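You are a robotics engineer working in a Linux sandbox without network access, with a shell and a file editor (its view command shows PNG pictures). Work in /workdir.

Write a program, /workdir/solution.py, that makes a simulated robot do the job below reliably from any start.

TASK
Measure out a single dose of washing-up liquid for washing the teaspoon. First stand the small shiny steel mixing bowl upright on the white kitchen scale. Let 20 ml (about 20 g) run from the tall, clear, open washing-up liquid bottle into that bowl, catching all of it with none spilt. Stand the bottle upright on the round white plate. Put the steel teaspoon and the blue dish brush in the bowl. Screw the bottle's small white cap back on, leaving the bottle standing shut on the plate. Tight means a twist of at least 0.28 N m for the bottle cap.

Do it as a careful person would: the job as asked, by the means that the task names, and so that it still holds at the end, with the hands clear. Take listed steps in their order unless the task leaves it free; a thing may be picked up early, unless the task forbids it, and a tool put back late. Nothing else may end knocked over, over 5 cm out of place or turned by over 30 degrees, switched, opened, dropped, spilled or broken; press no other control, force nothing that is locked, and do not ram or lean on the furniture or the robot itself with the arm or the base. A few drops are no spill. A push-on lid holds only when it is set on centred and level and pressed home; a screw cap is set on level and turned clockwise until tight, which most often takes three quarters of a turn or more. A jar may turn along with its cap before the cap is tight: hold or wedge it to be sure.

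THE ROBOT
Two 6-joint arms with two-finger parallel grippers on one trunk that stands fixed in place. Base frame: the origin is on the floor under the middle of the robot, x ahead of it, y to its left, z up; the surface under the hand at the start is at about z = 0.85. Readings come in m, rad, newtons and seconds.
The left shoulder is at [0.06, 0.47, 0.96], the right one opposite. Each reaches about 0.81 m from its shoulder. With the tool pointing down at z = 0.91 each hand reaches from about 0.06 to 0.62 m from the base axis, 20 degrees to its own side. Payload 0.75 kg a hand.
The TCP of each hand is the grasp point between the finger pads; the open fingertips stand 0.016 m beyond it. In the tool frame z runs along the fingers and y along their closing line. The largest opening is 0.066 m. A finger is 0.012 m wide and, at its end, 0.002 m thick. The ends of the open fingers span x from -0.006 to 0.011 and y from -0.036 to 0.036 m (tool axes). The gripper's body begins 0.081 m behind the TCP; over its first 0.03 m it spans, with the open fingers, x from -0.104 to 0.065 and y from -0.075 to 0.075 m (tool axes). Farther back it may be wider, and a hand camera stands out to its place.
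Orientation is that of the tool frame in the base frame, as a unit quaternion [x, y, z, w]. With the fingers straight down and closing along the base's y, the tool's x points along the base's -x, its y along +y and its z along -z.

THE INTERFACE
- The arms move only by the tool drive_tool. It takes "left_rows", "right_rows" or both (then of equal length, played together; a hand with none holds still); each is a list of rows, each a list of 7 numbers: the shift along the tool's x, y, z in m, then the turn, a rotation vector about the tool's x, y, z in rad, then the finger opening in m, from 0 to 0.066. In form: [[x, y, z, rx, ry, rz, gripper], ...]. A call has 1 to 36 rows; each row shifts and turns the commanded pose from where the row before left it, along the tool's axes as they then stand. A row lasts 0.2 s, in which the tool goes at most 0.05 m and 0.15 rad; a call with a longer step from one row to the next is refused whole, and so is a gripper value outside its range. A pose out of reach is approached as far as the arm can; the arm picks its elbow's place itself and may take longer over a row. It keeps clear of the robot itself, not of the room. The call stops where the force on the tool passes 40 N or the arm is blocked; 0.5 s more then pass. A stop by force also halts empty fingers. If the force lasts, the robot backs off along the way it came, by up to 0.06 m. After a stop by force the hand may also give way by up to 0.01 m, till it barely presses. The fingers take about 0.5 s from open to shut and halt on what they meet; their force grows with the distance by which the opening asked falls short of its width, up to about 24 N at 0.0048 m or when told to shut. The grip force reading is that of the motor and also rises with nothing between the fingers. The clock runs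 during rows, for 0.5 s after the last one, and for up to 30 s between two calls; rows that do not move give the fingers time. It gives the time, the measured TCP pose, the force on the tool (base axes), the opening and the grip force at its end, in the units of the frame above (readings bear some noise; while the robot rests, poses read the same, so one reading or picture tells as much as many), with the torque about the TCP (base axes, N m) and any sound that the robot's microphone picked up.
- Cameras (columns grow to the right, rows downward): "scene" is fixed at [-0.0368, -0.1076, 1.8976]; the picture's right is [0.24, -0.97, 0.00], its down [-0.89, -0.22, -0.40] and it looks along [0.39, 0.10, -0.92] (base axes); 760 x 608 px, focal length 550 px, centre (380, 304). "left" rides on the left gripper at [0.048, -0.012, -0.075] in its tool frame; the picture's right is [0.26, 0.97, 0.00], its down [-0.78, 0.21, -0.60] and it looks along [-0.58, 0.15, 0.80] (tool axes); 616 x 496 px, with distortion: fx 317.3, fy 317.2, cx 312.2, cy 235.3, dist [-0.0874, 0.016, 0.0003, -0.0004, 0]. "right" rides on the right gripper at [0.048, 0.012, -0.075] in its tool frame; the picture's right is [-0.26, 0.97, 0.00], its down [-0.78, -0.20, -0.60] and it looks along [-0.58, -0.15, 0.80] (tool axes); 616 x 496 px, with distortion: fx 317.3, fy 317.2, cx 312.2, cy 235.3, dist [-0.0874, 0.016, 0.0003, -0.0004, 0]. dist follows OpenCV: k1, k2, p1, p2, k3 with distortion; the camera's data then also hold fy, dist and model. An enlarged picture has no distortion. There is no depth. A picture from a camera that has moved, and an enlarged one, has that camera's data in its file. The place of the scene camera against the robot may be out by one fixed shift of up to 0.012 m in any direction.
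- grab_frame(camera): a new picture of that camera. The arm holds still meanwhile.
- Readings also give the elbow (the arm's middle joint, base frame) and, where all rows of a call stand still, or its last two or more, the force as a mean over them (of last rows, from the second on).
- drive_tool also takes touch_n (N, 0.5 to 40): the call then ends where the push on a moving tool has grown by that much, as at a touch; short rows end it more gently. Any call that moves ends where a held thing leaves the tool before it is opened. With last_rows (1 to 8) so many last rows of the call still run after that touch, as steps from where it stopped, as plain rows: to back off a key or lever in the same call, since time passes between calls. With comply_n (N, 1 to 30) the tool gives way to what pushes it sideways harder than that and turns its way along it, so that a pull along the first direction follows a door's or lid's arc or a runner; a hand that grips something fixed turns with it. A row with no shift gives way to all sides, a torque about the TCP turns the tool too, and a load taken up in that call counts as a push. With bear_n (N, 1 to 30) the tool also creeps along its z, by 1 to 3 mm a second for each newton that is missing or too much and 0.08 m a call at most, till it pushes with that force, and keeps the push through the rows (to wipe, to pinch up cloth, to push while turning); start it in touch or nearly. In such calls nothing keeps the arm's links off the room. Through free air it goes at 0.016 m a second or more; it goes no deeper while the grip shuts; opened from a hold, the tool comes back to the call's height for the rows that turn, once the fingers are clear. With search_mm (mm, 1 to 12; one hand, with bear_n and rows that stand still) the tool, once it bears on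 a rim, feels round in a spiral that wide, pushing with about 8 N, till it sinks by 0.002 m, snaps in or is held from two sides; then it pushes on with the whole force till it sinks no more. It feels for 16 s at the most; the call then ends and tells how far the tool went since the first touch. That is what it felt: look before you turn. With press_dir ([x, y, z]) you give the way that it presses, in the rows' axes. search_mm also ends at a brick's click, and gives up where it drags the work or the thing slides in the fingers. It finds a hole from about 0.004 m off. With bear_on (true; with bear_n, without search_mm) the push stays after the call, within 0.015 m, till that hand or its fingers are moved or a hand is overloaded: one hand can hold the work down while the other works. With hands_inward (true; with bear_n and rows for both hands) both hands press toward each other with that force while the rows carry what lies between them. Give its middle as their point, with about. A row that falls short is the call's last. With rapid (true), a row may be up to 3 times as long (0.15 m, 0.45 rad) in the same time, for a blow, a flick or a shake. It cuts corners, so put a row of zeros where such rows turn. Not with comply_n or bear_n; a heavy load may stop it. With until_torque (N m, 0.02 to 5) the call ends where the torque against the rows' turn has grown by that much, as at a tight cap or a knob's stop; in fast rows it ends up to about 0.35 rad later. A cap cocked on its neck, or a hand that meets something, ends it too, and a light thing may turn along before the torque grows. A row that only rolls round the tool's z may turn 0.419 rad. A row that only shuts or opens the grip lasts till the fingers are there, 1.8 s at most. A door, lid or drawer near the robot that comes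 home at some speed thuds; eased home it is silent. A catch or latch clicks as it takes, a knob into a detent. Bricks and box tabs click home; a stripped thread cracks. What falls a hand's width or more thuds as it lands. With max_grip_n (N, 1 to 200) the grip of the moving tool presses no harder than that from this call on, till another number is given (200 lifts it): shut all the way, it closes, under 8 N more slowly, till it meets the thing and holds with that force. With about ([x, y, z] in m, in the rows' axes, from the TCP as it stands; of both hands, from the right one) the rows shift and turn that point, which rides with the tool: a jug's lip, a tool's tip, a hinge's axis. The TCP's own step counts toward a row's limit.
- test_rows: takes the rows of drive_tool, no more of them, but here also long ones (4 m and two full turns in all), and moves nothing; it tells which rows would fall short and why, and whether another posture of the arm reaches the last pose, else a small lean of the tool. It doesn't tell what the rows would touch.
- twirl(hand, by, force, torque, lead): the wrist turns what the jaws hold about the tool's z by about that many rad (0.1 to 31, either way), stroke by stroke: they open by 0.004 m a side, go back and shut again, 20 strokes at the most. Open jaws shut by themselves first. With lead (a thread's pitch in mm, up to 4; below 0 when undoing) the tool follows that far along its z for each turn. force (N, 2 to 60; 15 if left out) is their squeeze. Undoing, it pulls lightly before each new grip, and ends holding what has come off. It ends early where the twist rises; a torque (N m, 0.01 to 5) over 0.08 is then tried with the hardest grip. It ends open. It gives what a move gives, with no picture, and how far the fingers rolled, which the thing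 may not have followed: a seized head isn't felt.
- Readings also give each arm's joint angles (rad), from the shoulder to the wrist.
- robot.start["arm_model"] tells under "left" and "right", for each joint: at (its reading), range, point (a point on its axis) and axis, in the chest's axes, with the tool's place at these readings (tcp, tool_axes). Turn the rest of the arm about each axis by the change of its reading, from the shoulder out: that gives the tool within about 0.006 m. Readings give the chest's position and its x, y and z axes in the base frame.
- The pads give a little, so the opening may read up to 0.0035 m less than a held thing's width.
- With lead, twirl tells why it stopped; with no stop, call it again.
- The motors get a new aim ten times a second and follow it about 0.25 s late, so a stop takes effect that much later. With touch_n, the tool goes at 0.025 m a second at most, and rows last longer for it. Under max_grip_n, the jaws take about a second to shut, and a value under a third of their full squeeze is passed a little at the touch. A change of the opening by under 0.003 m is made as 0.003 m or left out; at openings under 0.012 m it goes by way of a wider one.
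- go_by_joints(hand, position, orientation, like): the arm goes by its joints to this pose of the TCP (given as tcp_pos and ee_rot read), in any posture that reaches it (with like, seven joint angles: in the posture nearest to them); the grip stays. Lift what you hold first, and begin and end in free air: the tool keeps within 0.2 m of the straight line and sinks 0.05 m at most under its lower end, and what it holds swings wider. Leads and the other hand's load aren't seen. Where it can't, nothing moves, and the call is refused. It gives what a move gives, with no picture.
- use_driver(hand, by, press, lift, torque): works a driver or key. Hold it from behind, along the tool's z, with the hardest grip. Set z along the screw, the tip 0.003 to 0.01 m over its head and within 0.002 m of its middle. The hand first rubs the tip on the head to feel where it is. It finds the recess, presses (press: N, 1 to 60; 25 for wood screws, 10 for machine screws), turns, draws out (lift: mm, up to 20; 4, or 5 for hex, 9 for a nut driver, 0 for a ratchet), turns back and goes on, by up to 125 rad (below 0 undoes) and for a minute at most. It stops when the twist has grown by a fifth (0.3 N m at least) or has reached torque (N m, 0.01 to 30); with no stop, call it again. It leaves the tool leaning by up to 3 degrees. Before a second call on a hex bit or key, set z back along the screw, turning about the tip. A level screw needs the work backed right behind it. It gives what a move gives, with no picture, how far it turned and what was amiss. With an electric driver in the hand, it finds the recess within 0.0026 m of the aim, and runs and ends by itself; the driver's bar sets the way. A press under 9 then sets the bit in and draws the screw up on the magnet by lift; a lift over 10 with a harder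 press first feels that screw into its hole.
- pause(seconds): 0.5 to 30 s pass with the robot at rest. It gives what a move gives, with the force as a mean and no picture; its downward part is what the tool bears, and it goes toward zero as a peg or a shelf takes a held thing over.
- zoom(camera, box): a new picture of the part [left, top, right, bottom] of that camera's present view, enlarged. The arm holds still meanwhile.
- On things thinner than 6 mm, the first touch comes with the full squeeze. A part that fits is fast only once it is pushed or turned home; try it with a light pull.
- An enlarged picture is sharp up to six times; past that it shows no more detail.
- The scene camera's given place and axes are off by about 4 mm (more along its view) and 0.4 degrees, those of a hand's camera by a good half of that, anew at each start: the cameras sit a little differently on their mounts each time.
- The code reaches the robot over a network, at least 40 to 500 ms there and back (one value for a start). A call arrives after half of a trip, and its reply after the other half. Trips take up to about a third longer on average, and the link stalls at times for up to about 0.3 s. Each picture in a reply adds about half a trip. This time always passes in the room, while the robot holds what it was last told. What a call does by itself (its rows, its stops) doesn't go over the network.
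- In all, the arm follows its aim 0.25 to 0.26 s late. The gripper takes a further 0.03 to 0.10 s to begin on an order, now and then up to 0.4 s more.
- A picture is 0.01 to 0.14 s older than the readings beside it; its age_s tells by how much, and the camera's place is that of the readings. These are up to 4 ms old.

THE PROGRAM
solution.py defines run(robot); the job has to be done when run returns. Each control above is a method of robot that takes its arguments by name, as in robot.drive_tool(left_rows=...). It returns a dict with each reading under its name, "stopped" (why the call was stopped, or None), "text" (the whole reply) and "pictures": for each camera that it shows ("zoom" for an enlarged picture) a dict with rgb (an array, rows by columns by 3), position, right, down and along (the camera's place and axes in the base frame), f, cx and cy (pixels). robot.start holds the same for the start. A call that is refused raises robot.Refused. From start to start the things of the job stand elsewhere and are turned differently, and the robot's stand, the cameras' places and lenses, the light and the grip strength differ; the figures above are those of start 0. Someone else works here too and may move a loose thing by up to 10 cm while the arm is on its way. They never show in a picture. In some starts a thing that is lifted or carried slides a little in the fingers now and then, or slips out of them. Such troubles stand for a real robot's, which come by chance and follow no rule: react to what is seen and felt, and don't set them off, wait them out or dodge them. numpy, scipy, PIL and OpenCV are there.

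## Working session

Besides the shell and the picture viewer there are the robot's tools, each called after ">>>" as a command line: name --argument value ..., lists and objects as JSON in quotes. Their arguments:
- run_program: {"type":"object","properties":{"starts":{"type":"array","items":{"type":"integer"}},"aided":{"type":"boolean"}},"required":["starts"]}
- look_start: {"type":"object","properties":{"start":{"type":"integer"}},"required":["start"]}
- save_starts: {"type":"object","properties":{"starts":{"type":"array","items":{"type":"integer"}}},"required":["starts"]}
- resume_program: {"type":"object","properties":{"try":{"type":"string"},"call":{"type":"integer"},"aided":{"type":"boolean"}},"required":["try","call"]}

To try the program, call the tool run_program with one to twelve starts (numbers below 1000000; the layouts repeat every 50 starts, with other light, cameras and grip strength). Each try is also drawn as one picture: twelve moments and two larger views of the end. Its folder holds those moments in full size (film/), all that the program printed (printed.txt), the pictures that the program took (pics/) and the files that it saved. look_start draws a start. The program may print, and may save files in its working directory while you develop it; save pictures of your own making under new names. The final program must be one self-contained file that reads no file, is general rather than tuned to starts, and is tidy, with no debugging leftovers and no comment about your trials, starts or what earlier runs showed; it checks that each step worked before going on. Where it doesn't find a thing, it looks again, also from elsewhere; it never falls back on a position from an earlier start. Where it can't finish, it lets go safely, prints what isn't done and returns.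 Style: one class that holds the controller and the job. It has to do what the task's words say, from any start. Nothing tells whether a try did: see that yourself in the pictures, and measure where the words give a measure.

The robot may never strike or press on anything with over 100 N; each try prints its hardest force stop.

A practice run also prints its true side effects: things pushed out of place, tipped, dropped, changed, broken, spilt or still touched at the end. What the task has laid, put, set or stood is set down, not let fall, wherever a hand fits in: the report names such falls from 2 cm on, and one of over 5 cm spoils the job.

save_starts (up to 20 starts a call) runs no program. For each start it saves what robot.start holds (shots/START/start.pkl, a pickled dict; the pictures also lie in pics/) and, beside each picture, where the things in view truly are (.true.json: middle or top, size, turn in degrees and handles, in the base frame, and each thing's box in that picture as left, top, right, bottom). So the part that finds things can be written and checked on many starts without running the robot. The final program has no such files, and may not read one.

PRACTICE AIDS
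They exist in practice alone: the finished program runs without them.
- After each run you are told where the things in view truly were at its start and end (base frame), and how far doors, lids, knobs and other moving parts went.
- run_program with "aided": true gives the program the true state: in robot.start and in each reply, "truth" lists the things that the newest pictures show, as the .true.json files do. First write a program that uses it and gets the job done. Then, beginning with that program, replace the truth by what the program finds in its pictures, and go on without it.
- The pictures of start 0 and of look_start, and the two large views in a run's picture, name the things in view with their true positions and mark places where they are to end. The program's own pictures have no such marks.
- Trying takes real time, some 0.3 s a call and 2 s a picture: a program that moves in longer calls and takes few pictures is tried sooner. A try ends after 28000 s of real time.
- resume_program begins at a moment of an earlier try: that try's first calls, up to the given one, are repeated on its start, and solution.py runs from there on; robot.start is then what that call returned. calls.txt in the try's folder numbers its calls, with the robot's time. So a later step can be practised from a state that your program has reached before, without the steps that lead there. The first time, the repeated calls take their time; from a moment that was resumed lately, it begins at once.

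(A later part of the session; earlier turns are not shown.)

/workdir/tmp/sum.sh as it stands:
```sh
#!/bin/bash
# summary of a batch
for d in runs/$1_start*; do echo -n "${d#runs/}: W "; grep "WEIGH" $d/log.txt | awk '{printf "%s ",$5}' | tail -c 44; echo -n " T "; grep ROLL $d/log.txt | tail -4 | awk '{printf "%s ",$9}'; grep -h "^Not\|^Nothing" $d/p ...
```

```bash
cd /workdir && ls && tmp/sum.sh 025 2>&1 | cut -c1-260 | head -80
```

```text
__pycache__
dev
mk.sh
mo.py
pics
py
runs
shots
solution.py
src
start0
tmp
tools_mont.py
025_start35: W 173 173 176 180 182 186 191 194 194 218 288  T 0.44 0.51 0.55 0.80 
025_start37: W 173 173 177 182 184 186 191 194 194 217 288  T 0.53 0.51 0.34 0.58 
025_start38: W 177 180 186 191 192 192 192 194 194 218 288  T 0.14 0.46 0.52 0.59 
025_start39: W 173 176 179 182 185 190 192 193 193 217 287  T 0.50 0.39 0.49 0.56 
025_start53: W 173 173 177 182 184 186 190 193 193 217 288  T 0.31 0.39 0.54 0.57 
025_start56: W 173 173 173 180 184 185 188 194 194 218 288  T 0.48 0.49 0.38 0.48 
025_start67: W 173 173 174 179 181 184 188 193 193 217 287  T 0.31 0.36 0.50 0.55 
025_start68: W 178 182 184 186 190 192 192 194 194 218 288  T 0.44 0.52 0.53 0.60 
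025_start73: W 173 176 180 182 185 188 191 194 194 218 288  T 0.34 0.38 0.50 0.56 
025_start81: W 175 180 182 187 190 192 192 193 193 217 287  T 0.37 0.46 0.53 0.58 
025_start87: W 173 173 176 180 181 185 192 193 193 217 287  T 0.32 0.36 0.47 0.58 
025_start88: W 173 175 178 181 184 188 193 193 217 217 287  T 0.46 0.56 0.56 0.64 
```

```bash
cd /workdir && cat mk.sh && wc -l src/* && cat src/a_head.py src/b_motion.py
```

```text
#!/bin/bash
cd /workdir; cat src/[a-y]_*.py > tmp/core.py
if [ -n "$1" ]; then cat tmp/core.py dev/hooks.py dev/$1.py > solution.py; else cat tmp/core.py src/z_run.py > solution.py; fi
python3 -m py_compile solution.py && wc -l solution.py
  140 src/a_head.py
  388 src/b_motion.py
  258 src/c_camera.py
  121 src/d_edges.py
  150 src/d_finding.py
   95 src/e_handling.py
  488 src/f_job.py
    4 src/z_run.py
 1644 total
"""Dose 20 g of washing-up liquid into the bowl on the scale, add spoon and brush, and cap the bottle on the plate."""
import contextlib
import itertools

import cv2
import numpy as np
from scipy.optimize import least_squares
from scipy.sparse.csgraph import dijkstra
from scipy.spatial.transform import Rotation

UP = np.array([0.0, 0.0, 1.0])
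DEG = np.pi / 180
HANDS = ("left", "right")

# The arms: shoulders, link lengths, joint directions and joint ranges.
SHOULDER = {"left": np.array([0.06, 0.47, 0.96]), "right": np.array([0.06, -0.47, 0.96])}
SIDE = {"left": 1, "right": -1}
SIGN = {"left": np.array([-1.0, 1, 1, -1, 1, -1]), "right": np.ones(6)}
UPPER_ARM, UPPER_BEND, FOREARM, HAND = np.hypot(0.3, 0.06), np.arctan2(0.06, 0.3), 0.3, 0.2
LOWEST = np.array([-3.054, -1.815, 0.035, -3.054, -1.832, -3.054])
HIGHEST = np.array([3.054, 1.221, 3.106, 3.054, 2.199, 3.054])
OPEN = 0.066
HOUSING = [[0, -0.055, -0.092, 0.024], [0, 0.055, -0.092, 0.024], [0, 0, -0.11, 0.04], [0, 0, -0.16, 0.04],
           [0.045, 0, -0.095, 0.03], [-0.07, 0, -0.105, 0.036]]

# Heights and sizes of the things, in m.
COUNTER, HEADROOM = 0.85, 1.55
PAN_HEIGHT, DISPLAY = 0.018, np.array([-0.104, 0.0, 0.018])
PLATE_RADIUS, PLATE_HEIGHT, PLATE_FLOOR = 0.0995, 0.02, 0.006
BOWL_RADIUS, BOWL_HEIGHT = 0.103, 0.10
BOWL_INSIDE = np.array([[0.0, 0.044, 0.066, 0.082, 0.092, 0.098, 0.105], [0.002, 0.003, 0.016, 0.036, 0.06, 0.1, 0.1]])
BOTTLE_HEIGHT = 0.293
CAP_RADIUS, CAP_HEIGHT, CAP_DEPTH = 0.0165, 0.044, 0.017
DOSE, TIGHT = 20, 0.28

# Balls (x, y, z, radius) that fill each thing, in its own frame: on what it stands, x along its length.
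BALLS = {
    "scale": [[x, y, -0.042, 0.06] for x in (-0.07, 0.034) for y in (-0.028, 0.028)],
    "plate": [[0, 0, -0.08, 0.1]],
    "bowl": [[across * np.cos(a), across * np.sin(a), z, radius] for across, z, radius, count in
             ((0.1, 0.096, 0.004, 36), (0.088, 0.05, 0.008, 18), (0.062, 0.016, 0.008, 12))
             for a in np.arange(count) * 2 * np.pi / count],
    "bottle": [[x, 0, z, 0.023] for x in (-0.02, 0.02) for z in np.arange(0.023, 0.23, 0.033)]
              + [[0, 0, 0.245, 0.025], [0, 0, 0.278, 0.015]],
    "cap": [[0, 0, 0.017, 0.017], [0, 0, 0.033, 0.011]],
    "spoon": [[x, 0, 0.0105 + 0.1 * x, 0.004] for x in np.arange(-0.067, 0.03, 0.012)]
             + [[0.045, -0.006, 0.008, 0.008], [0.045, 0.006, 0.008, 0.008], [0.064, 0, 0.008, 0.005]],
    "brush": [[x, 0, 0.021 + 0.11 * x, 0.01] for x in np.arange(-0.115, 0.08, 0.0125)]
              + [[0.1 + x, y, z, 0.008] for x, y in ((0.017, 0), (0, 0.017), (0, -0.017), (-0.017, 0)) for z in (0.008, 0.031)],
}

# For each thing: the height of its middle, how far around it a picture has to reach, how far its edges move as it turns.
FRAMES = {"scale": (0.018, 0.17, 0.09), "plate": (0.02, 0.135, 0), "bowl": (0.1, 0.14, 0), "bottle": (0.16, 0.14, 0.018),
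          "cap": (0.02, 0.05, 0), "spoon": (0.008, 0.1, 0.055), "brush": (0.02, 0.16, 0.1)}
# The turn after which it looks the same, the grain at which it is searched for, and the fit that makes it certain in a search.
PERIODS = {"scale": 2 * np.pi, "plate": 1e-9, "bowl": 1e-9, "bottle": np.pi, "cap": 1e-9, "spoon": 2 * np.pi, "brush": 2 * np.pi}
GRAINS = {"scale": 0.003, "plate": 0.004, "bowl": 0.003, "bottle": 0.002, "cap": 0.0017, "spoon": 0.002, "brush": 0.004}
CERTAIN = {"scale": 0.4, "plate": 0.48, "bowl": 0.42, "bottle": 0.46, "cap": 0.53, "spoon": 0.46, "brush": 0.5}
# So much less is enough where it was last seen.
EXPECTED = 0.09
# The finger gaps between which it is held.
GAPS = {"bowl": (0.0015, 0.016), "bottle": (0.032, 0.047), "neck": (0.007, 0.032), "cap": (0.026, 0.036),
        "spoon": (0.001, 0.014), "brush": (0.008, 0.028)}

# What the cameras look for. BODIES are stacks of ovals (height, half length, half width), of which the silhouette shows.
# RINGS (x, y, z, radius) and OUTLINES (x, half width, z) are sharp edges.
BODIES = {
    "bottle": [[0, 0.001, 0.001], [0, 0.0404, 0.0205], [0.008, 0.0422, 0.0216], [0.06, 0.0428, 0.0225], [0.12, 0.0415, 0.022],
               [0.16, 0.0403, 0.0213], [0.195, 0.0385, 0.0202], [0.23, 0.034, 0.0185], [0.255, 0.0259, 0.017],
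               [0.2756, 0.0142, 0.0142], [0.292, 0.0132, 0.0132]],
    "cap": [[0, 0.001, 0.001], [0, 0.0165, 0.0165], [0.023, 0.016, 0.016]],
}
RINGS = {"scale": [[-0.104, -0.055, 0.02, 0.009]], "plate": [[0, 0, 0.019, 0.0992]],
         "bowl": [[0, 0, 0.099, 0.103], [0, 0, 0.099, 0.098]], "bottle": [[0, 0, 0.292, 0.0118]],
         "mouth": [[0, 0, 0, 0.0124], [0, 0, -0.019, 0.0124]], "cap": [[0, 0, 0.0227, 0.0163], [0, 0, 0.0414, 0.0105]],
         "brush": [[0.104, 0, 0.032, 0.0205]]}
OUTLINES = {
    "scale": [[[-0.128, 0, 0.017], [-0.128, 0.065, 0.017], [-0.122, 0.079, 0.017], [-0.108, 0.085, 0.017], [0.072, 0.085, 0.017],
               [0.086, 0.079, 0.017], [0.092, 0.065, 0.017], [0.092, 0, 0.017]],
              [[-0.116, 0, 0.018], [-0.116, 0.03, 0.018], [-0.092, 0.03, 0.018], [-0.092, 0, 0.018]]],
    "spoon": [[[-0.0705, 0, 0.002], [-0.0685, 0.0034, 0.002], [-0.065, 0.0041, 0.0023], [-0.03, 0.0032, 0.0065], [0, 0.002, 0.011],
               [0.015, 0.002, 0.013], [0.022, 0.0027, 0.011], [0.026, 0.0065, 0.01], [0.032, 0.0117, 0.0095], [0.04, 0.0142, 0.009],
               [0.047, 0.0144, 0.009], [0.056, 0.0126, 0.009], [0.064, 0.0084, 0.01], [0.068, 0.004, 0.01], [0.069, 0, 0.01]]],
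    "brush": [[[-0.123, 0, 0.007], [-0.121, 0.0057, 0.007], [-0.114, 0.0105, 0.006], [-0.06, 0.0122, 0.009], [-0.03, 0.0112, 0.0145],
               [0, 0.009, 0.02], [0.035, 0.0074, 0.028], [0.07, 0.0087, 0.032], [0.086, 0.01, 0.032]]],
}
OUTLINES["upturned spoon"] = [[[x, y, 0.0145 - z - 0.065 * x] for x, y, z in OUTLINES["spoon"][0]]]

# The back and the right end of the counter are taken up: posts (x, y, radius, height), seen from the scale.
TAKEN = ([(0.265, y, 0.1, 0.095) for y in np.arange(-0.6, 0.7, 0.1)] + [(0.45, y, 0.13, 0.35) for y in np.arange(-0.9, 0.8, 0.15)]
         + [(0.06, -0.7, 0.07, 0.1), (0.06, -0.82, 0.07, 0.1), (0.26, -0.75, 0.12, 0.28), (0.3, 0.52, 0.15, 0.18)])
FRONT_EDGE, FREE_DEPTH = -0.268, 0.06

# The digits 0 to 9 of the scale's display: how much ink lies in each of 8 by 5 cells.
DIGITS = np.array([list(map(int, digit)) for digit in (
    "1797167276940589404994049850586828517961", "1692087920329200292002920019201394388877",
    "2798277287310670039302950295007833498877", "1798277286210660178101585110498727828972",
    "0059001990055911819154191967984449300191", "5889476210752208999443068000498627738971",
    "0698258264841109799397068850495827717971", "7789944367001930057001930049100670007600",
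    "2798277176850663878158376940498606838982", "1797177286940588506949879011485628528971")]) / 9

# The map of the counter: one cell a millimetre, rows toward the robot, columns to its right.
MAP_CORNER, MAP_SHAPE, CELL = np.array([0.80, 0.70]), (560, 1400), 0.001

# How far the cameras and the joints' zeros may be out: scene camera (turn, shift), then for
# each hand its six joints and its camera's mount (turn, shift).
SPREAD = np.r_[[0.007] * 3, [0.008] * 3,
               np.tile([0.013, 0.006, 0.008, 0.042, 0.035, 0.038] + [0.003] * 3 + [0.002] * 3, 2)]

# The outlines of the open fingertips in the left hand's picture (the right one's is its mirror
# image) when the camera sits as given, and their middles in the tool frame.
TIP_OUTLINES = np.array([[[122.1, 147.1], [211.3, 139.0], [209.0, 170.1], [167.6, 248.7]],
                         [[420.0, 301.9], [403.5, 215.8], [416.4, 190.4], [484.1, 228.1]]])
TIP_MIDDLES = np.array([[0.005, -0.036, 0.003], [0.005, 0.036, 0.003]])


class Job:
    """The controller of the two arms and the job that they do."""

    def __init__(self, robot):
        self.robot = robot
        self.reading = dict(robot.start)
        self.cameras = {name: self.view(name, picture) for name, picture in robot.start["pictures"].items()}
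        self.errors = np.zeros(len(SPREAD))
        self.sightings = []
        self.tips = {}
        self.marks = None
        self.shapes = {}
        self.command = {hand: self.read_joints(hand) for hand in HANDS}
        self.in_step = {hand: True for hand in HANDS}
        self.trim = {hand: np.zeros((2, 6)) for hand in HANDS}
        self.grip = {hand: OPEN for hand in HANDS}
        self.load = {hand: np.zeros((0, 4)) for hand in HANDS}
        self.obstacles = {"shoulders": [(x, y, 0.08, z + 0.03) for x, y, z in SHOULDER.values()]}
        self.found = {}
        self.held = {}
        self.taken_at = {}
        self.empty_weight = self.weight = self.plate_home = None
        self.cap_tight = False

    # ------------------------------------------------------------------ geometry

    @staticmethod
    def turn(vector):
        return Rotation.from_rotvec(vector).as_matrix()

    @staticmethod
    def turn_vector(matrix):
        return Rotation.from_matrix(matrix).as_rotvec()

    @staticmethod
    def about_y(angle):
        c, s = np.cos(angle), np.sin(angle)
        return np.array([[c, 0, s], [0, 1, 0], [-s, 0, c]])

    @staticmethod
    def about_z(angle):
        c, s = np.cos(angle), np.sin(angle)
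        return np.array([[c, -s, 0], [s, c, 0], [0, 0, 1]])

    @staticmethod
    def heading(angle):
        return np.array([np.cos(angle), np.sin(angle), 0.0])

    @staticmethod
    def bearing(vector):
        return np.arctan2(vector[1], vector[0])

    @staticmethod
    def wrap(angle, period=2 * np.pi):
        return (angle + period / 2) % period - period / 2

    @staticmethod
    def at_height(point, z):
        return np.array([point[0], point[1], z])

    @staticmethod
    def apart(a, b):
        return float(np.hypot(a[0] - b[0], a[1] - b[1]))

    def tool(self, azimuth, pitch, roll=0.0):
        """Tool axes with the fingers along the azimuth, pitched down; without roll the camera is underneath."""
        return self.about_z(azimuth) @ self.about_y(np.pi / 2 + pitch) @ self.about_z(roll)

    # ------------------------------------------------------------------ the arm's model

    def links(self, hand, q):
        """Elbow, wrist, TCP and tool axes at the joint angles q."""
        q = q * SIGN[hand]
        swing = self.about_z(q[0])
        elbow = SHOULDER[hand] + UPPER_ARM * swing @ self.about_y(q[1] + UPPER_BEND)[:, 2]
        axes = swing @ self.about_y(q[1] + q[2])
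        wrist = elbow + FOREARM * axes[:, 2]
        axes = axes @ self.about_z(q[3]) @ self.about_y(q[4]) @ self.about_z(q[5])
        return elbow, wrist, wrist + HAND * axes[:, 2], axes

    def forward(self, hand, q):
        return self.links(hand, q)[2:]

    def postures(self, hand, point, axes, margin=0.03):
        """The joint angles, at most two sets, that bring the tool to a pose."""
        wrist = point - HAND * axes[:, 2] - SHOULDER[hand]
        far = np.linalg.norm(wrist)
        if not 0.1 < far < UPPER_ARM + FOREARM - 0.0005:
            return []
        swing, slant = self.bearing(wrist), np.arccos(wrist[2] / far)
        upper = slant - np.arccos((UPPER_ARM ** 2 + far ** 2 - FOREARM ** 2) / (2 * UPPER_ARM * far)) - UPPER_BEND
        fore = slant + np.arccos((FOREARM ** 2 + far ** 2 - UPPER_ARM ** 2) / (2 * FOREARM * far))
        rest = (self.about_z(swing) @ self.about_y(fore)).T @ axes
        first, bend = np.arctan2(rest[1, 2], rest[0, 2]), np.arccos(np.clip(rest[2, 2], -1, 1))
        last = np.arctan2(rest[2, 1], -rest[2, 0])
        wrists = ((first, bend, last), (self.wrap(first + np.pi), -bend, self.wrap(last + np.pi)))
        both = [np.array([swing, upper, fore - upper, *angles]) * SIGN[hand] for angles in wrists]
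        return [q for q in both if self.slack(hand, q) > margin]

    def slack(self, hand, q):
        """How far the nearest joint is from the end of its range."""
        read = q - self.zeros(hand)
        return min((read - LOWEST).min(), (HIGHEST - read).min())

    def zeros(self, hand, errors=None):
        """What has to be added to the joint readings to give the true angles."""
        first = 6 + 12 * HANDS.index(hand)
        return (self.errors if errors is None else errors)[first:first + 6]

    def read_joints(self, hand):
        return np.array(self.reading[hand + "_joint angles"], float)[[0, 1, 3, 4, 5, 6]]

    def joints(self, hand):
        return self.read_joints(hand) + self.zeros(hand)

    def pose(self, hand):
        """Where the tool truly is."""
        point, axes = self.forward(hand, self.joints(hand))
        return point + self.reading[hand + "_tcp_pos"] - self.forward(hand, self.read_joints(hand))[0], axes

    def gap(self, hand):
        return self.reading[hand + "_finger_gap"]

    def holds(self, hand):
        return self.held[hand][0] if hand in self.held else None

    def play(self, hand, q):
        """How far each joint stays off its command when it was last moved upward (row 0) or downward (row 1)."""
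        elbow, wrist, point, _ = self.links(hand, q)
        outward = self.heading(q[0] * SIGN[hand][0])
        torque = outward @ (8.1 * elbow + 9.2 * wrist + 3.1 * point - 20.4 * SHOULDER[hand])
        usual = [[-2, 1.6 * torque - 6.5, -3, -3.6, -5, -4], [3, 4.2 * torque + 15, 14, 3.9, 5, 4]]
        return np.array(usual) / 1000 + self.trim[hand]

    # ------------------------------------------------------------------ paths

    def trace(self, hand, poses, q=None, step=0.02, turn=0.1):
        """Joint angles, one set a row, along straight lines through the poses; None if the arm can't follow."""
        q = self.joints(hand) if q is None else q
        start, path = self.forward(hand, q), []
        for point, axes in poses:
            twist = self.turn_vector(start[1].T @ axes)
            count = int(max(np.linalg.norm(point - start[0]) / step, np.linalg.norm(twist) / turn)) + 1
            for share in np.arange(1, count + 1) / count:
                choices = self.postures(hand, start[0] + share * (point - start[0]), start[1] @ self.turn(share * twist), 0.01)
                if not choices:
                    return None
                nearest = min(choices, key=lambda choice: np.abs(choice - q).max())
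                if np.abs(nearest - q).max() > 0.9:
                    return None
                path += self.sweep(q, nearest, 0.2)
                q = nearest
            start = point, axes
        return path

    @staticmethod
    def sweep(start, end, step=0.1):
        """Joint angles, one set a row, along a straight line in joint space."""
        count = int(np.abs((end - start) / step).max()) + 1
        return [start + (end - start) * (k + 1) / count for k in range(count)]

    def gripper(self, hand):
        """Balls (x, y, z, radius) in the tool frame that fill what is held, the fingertips and the rest of the hand."""
        half = max(self.grip[hand], 0.01) / 2
        fingers = [[0.002, side * (half + out), z, radius] for out, z, radius in
                   ((0.002, 0.01, 0.007), (0.008, -0.02, 0.012), (0.016, -0.05, 0.018)) for side in (-1, 1)]
        return np.vstack([self.load[hand], fingers, HOUSING])

    def body(self, hand, q):
        """Balls that fill the gripper and the forearm at the joint angles q."""
        elbow, wrist, point, axes = self.links(hand, q)
        balls = self.gripper(hand)
        balls[:, :3] = point + balls[:, :3] @ axes.T
        return np.vstack([balls, np.c_[np.linspace(wrist, elbow, 6), np.full(6, 0.04)]])

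    def clearances(self, hand, path, touch=()):
        """At each posture of a path, the room between the arm and the counter, the things and the other arm.

        The fingertips and what they hold may touch the things named."""
        balls = np.array([self.body(hand, q) for q in path])
        x, y, z, radius = np.moveaxis(balls, -1, 0)
        rooms = {"counter": z - COUNTER, "ceiling": HEADROOM - z}
        for name, posts in self.obstacles.items():
            a, b, across, top = np.transpose(posts)[:, :, None, None]
            rooms[name] = np.sqrt((np.sqrt((x - a) ** 2 + (y - b) ** 2) - across).clip(0) ** 2 + (z - top).clip(0) ** 2).min(0)
        other = HANDS[1 - HANDS.index(hand)]
        for k, ball in enumerate(self.body(other, self.joints(other))):
            rooms[k] = np.linalg.norm(balls[..., :3] - ball[:3], axis=2) - ball[3] - 0.02
        for name in set(touch) & set(rooms):
            rooms[name][:, :2 + len(self.load[hand])] = np.inf
        return (np.min(list(rooms.values()), axis=0) - radius).min(1)

    def clearance(self, hand, path, touch=()):
        return self.clearances(hand, path, touch).min()

    def spills(self, hand, path):
        """Whether a path tips the open bottle too far."""
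        return self.holds(hand) == "bottle" and any(self.forward(hand, q)[1][2] @ self.held[hand][2][:, 2] < 0.85 for q in path)

    def choose(self, hand, options, touch=(), suits=None, from_here=False):
        """The best of the options (cost, poses) that the arm can follow: the posture to begin in, and the poses."""
        here, best = self.joints(hand), (np.inf, None, None)
        for cost, poses in sorted(options, key=lambda option: option[0]):
            if cost >= best[0]:
                break
            for q in [here] if from_here else self.postures(hand, *poses[0]):
                path = self.trace(hand, poses, q, 0.03, 0.2) if suits is None or suits(q) else None
                if path is None:
                    continue
                room = self.clearance(hand, path, touch)
                slack, elbow = min(self.slack(hand, step) for step in path), min(step[2] for step in path)
                total = (cost + 60 * max(0.018 - room, 0) + 4 * max(0.15 - slack, 0) + 3 * max(0.85 - elbow, 0)
                         + (0.15 if hand in self.held else 0.03) * np.abs(q - here).max())
                if room > 0.002 and elbow > 0.4 and total < best[0]:
                    best = total, q, poses
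        if best[1] is None:
            raise RuntimeError(f"the {hand} arm has no way to do it")
        return best[1:]

    def can(self, hand, options, *more):
        """Whether the arm can follow one of the options."""
        try:
            return bool(self.choose(hand, options, *more))
        except RuntimeError:
            return False

    def waypoints(self, hand, start, goal, count):
        """Postures that a way between two postures might go through: withdrawn, raised and scattered ones."""
        nodes, chance = [], np.random.default_rng(count)
        for q in (start, goal):
            point, axes = self.forward(hand, q)
            inward = -self.heading(self.bearing(point - SHOULDER[hand]))
            for shift in (0.05 * UP, 0.1 * UP + 0.05 * inward, -0.05 * axes[:, 2], 0.03 * UP - 0.1 * axes[:, 2],
                          0.06 * UP + 0.14 * inward):
                nodes += (self.trace(hand, [(point + shift, axes)], q, 0.05) or [])[-1:]
        for share in chance.uniform(-0.2, 1.2, count).clip(0, 1):
            bend = chance.uniform([-0.7, -0.8, -0.9, -0.3, -0.5, 0], [0.7, 0.15, 0.5, 0.3, 0.5, 0])
            q = start + share * (goal - start) + chance.uniform(0.2, (count / 90) ** 0.4) * bend
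            if self.holds(hand) == "bottle":
                axes = self.tool(q[0] * SIGN[hand][0] + chance.normal(0, 0.7), 0)
                nodes += self.postures(hand, self.links(hand, q)[1] + HAND * axes[:, 2], axes)
            else:
                nodes.append(q)
        return nodes

    def route(self, hand, goal, count=90):
        """The shortest free path to a posture through a net of waypoints."""
        start = self.joints(hand)
        nodes = np.array([start, goal, *self.waypoints(hand, start, goal, count)])
        room = np.array([min(self.clearance(hand, [q]), 0.035) * (self.slack(hand, q) > 0) for q in nodes])
        room[2:][(room[2:] < max(min(0.03, *room[:2]), 0.003)) | (nodes[2:, 2] < min(0.85, *nodes[:2, 2]) - 0.1)] = -np.inf
        pace = np.array([0.06, 0.06, 0.07, 0.13, 0.12, 0.14]) * (0.7 if len(self.load[hand]) else 1)
        changes = np.abs(nodes[:, None] - nodes)
        cost = 3 + np.linalg.norm(changes / pace, axis=2)
        cost[np.isinf(room)] = cost[:, np.isinf(room)] = 0
        wrist_straightens = np.outer(nodes[:, 4], nodes[:, 4]) < 0.1 * changes[..., 4] + 0.01
        cost[wrist_straightens & (changes[..., 3] > 1.2 * changes[..., 4] + 0.05)] = 0
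        free = {}
        for _ in range(5 * count):
            before = dijkstra(cost, indices=0, return_predecessors=True)[1]
            if before[1] < 0:
                break
            way = [1]
            while way[0]:
                way.insert(0, before[way[0]])
            for a, b in zip(way, way[1:]):
                if (a, b) not in free:
                    path = self.sweep(nodes[a], nodes[b], pace)
                    ends = np.minimum(room[a] + 0.003 * np.arange(len(path)), room[b] + 0.003 * np.arange(len(path))[::-1])
                    if self.spills(hand, path) or (self.clearances(hand, path) < np.minimum(ends - 0.004, 0.03)).any():
                        cost[a, b] = cost[b, a] = 0
                        break
                    free[a, b] = path
            else:
                return [q for edge in zip(way, way[1:]) for q in free[edge]]
        if count > 300:
            raise RuntimeError(f"the {hand} arm has no free way")
        return self.route(hand, goal, 2 * count)

    # ------------------------------------------------------------------ moving

    def ask(self, control, **arguments):
        reply = getattr(self.robot, control)(**arguments)
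        self.reading.update(reply)
        return reply

    def rows(self, hand, start, end):
        """The rows that take the commanded pose from one set of joint angles to another."""
        (point, axes), (to_point, to_axes) = self.forward(hand, start), self.forward(hand, end)
        shift, twist = axes.T @ (to_point - point), self.turn_vector(axes.T @ to_axes)
        if np.linalg.norm(shift) < 0.049 and np.linalg.norm(twist) < 0.148:
            return [[*map(float, shift), *map(float, twist), float(self.grip[hand])]]
        return self.rows(hand, start, (start + end) / 2) + self.rows(hand, (start + end) / 2, end)

    def drive(self, hand, path, free=True, caution=1.0, after=None):
        """Follow a path of true joint angles, commanding past each joint's play. In free air, learn that play."""
        if not self.in_step[hand]:
            self.fall_in_step(hand)
        last = self.read_joints(hand) if after is None else after - self.zeros(hand)
        begin, behind, rows = last, last - self.command[hand], []
        moved = np.zeros(6)
        for q in path:
            aim = q - self.zeros(hand)
            change, play = aim - last, self.play(hand, q)
            behind = behind + (np.where(change > 0, *play) - behind) * caution * (1 - np.exp(-np.abs(change) / 0.002))
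            moved = np.where(change * moved >= 0, moved + change, change)
            command = np.clip(aim - behind, LOWEST + 0.002, HIGHEST - 0.002)
            rows += self.rows(hand, self.command[hand], command)
            self.command[hand], last = command, aim
        for first in range(0, len(rows), 36):
            stopped = self.ask("drive_tool", **{hand + "_rows": rows[first:first + 36]})["stopped"]
            if stopped:
                self.in_step[hand] = False
                return stopped
        if free:
            now = self.read_joints(hand)
            miss = now - self.command[hand] - np.where(moved > 0, *self.play(hand, path[-1]))
            for joint in np.nonzero((np.abs(moved) > 0.003) & (np.abs(now - begin) > 0.002))[0]:
                self.trim[hand][int(moved[joint] < 0), joint] += 0.6 * np.clip(miss[joint], -0.02, 0.02)
        return None

    def fall_in_step(self, hand):
        """After a stop the commanded pose is unknown: command one outright that leaves the arm where it is."""
        read = self.read_joints(hand)
        command = np.clip(read - self.play(hand, read).mean(0), LOWEST + 0.01, HIGHEST - 0.01)
        point, axes = self.forward(hand, command)
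        self.ask("go_by_joints", hand=hand, position=point.tolist(), like=np.insert(command, 2, 0).tolist(),
                 orientation=Rotation.from_matrix(axes).as_quat().tolist())
        self.command[hand], self.in_step[hand] = command, True

    def settle(self, hand, point, axes, within=0.0015):
        """Take out what is left of the tool's error, sparing the sticky shoulder where the other joints can do it."""
        def error(pose):
            return np.r_[point - pose[0], 0.12 * self.turn_vector(axes @ pose[1].T)]

        for _ in range(8):
            off = error(self.pose(hand))
            if np.linalg.norm(off[:3]) < within and np.linalg.norm(off[3:]) < 1.3 * within:
                return
            q = self.joints(hand)
            here = error(self.forward(hand, q))
            slopes = np.array([here - error(self.forward(hand, q + 1e-4 * joint)) for joint in np.eye(6)]).T / 1e-4
            effort = np.array([0.02, 0.03, 0.03, 0.02, 0.02, 0.02])
            change = np.linalg.solve(slopes.T @ slopes + np.diag(effort ** 2), slopes.T @ off)
            if abs(change[1]) < 0.005:
                effort[1] = 10
                change = np.linalg.solve(slopes.T @ slopes + np.diag(effort ** 2), slopes.T @ off)
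            if self.drive(hand, [q + change], caution=0.85):
                return

    def line(self, hand, poses, step):
        path = self.trace(hand, poses, step=step)
        if path is None:
            raise RuntimeError(f"the {hand} arm can't follow its line")
        return path

    def follow(self, hand, path, free=True, after=None):
        """Drive along a path, and tell whether that went in one go.

        A nearly straight arm reads its joints' friction as a great force, so there it goes on after a stop by force."""
        for stops in range(6):
            stopped = self.drive(hand, path, free, after=after)
            if not stopped:
                return stops == 0
            q = self.joints(hand)
            if "force" not in stopped or q[2] > 0.95:
                break
            nearest = np.abs(path - q).max(1).argmin()
            path, after = self.sweep(q, path[nearest], 0.02) + path[nearest + 1:], None
        raise RuntimeError(f"the {hand} arm was {stopped}")

    def move(self, hand, *poses, step=0.012, within=None, free=True):
        """Take the tool along straight lines through the poses."""
        self.follow(hand, self.line(hand, poses, step), free)
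        if within:
            self.settle(hand, *poses[-1], within)

    def lower(self, hand, point, axes, above, below, within=0.003):
        """Let the tool down in steps, from above a point to below it, until something bears it. Tells whether something does."""
        self.move(hand, (point + above * UP, axes), within=within)
        path, heights = [self.joints(hand)] + self.line(hand, [(point - below * UP, axes)], 0.003), []
        for last, q in zip(path, path[1:]):
            if not self.follow(hand, [q], False, last):
                heights = []
            heights.append(self.pose(hand)[0][2])
            if len(heights) > 2 and heights[-3] - heights[-1] < 0.0018:
                return True
        return False

    def roll(self, hand, angle, **options):
        """Turn the tool about its fingers from wherever it is commanded to be."""
        count = int(abs(angle) / 0.1) + 1
        self.in_step[hand] = False
        self.ask("drive_tool", **{hand + "_rows": [[0, 0, 0, 0, 0, angle / count, self.grip[hand]]] * count}, **options)

    def travel(self, hand, goal):
        """Take the arm to a posture through free air."""
        self.follow(hand, self.route(hand, goal))
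        if np.abs(self.joints(hand) - goal)[3:].max() > 0.3:
            self.in_step[hand] = False
            self.follow(hand, self.route(hand, goal))

    def fingers(self, hand, opening):
        self.grip[hand] = float(np.clip(opening, 0, OPEN))
        self.ask("drive_tool", **{hand + "_rows": [[0, 0, 0, 0, 0, 0, self.grip[hand]]] * 2})

    def park(self, hand):
        """Hold the hand beside its shoulder, out of the scene camera's way."""
        point = np.array([0.2, 0.63 * SIDE[hand], 1.16])
        goal = self.postures(hand, point, self.tool(0.85 * SIDE[hand], 90 * DEG))[0]
        if np.abs(self.joints(hand) - goal).max() > 0.15:
            self.travel(hand, goal)
```

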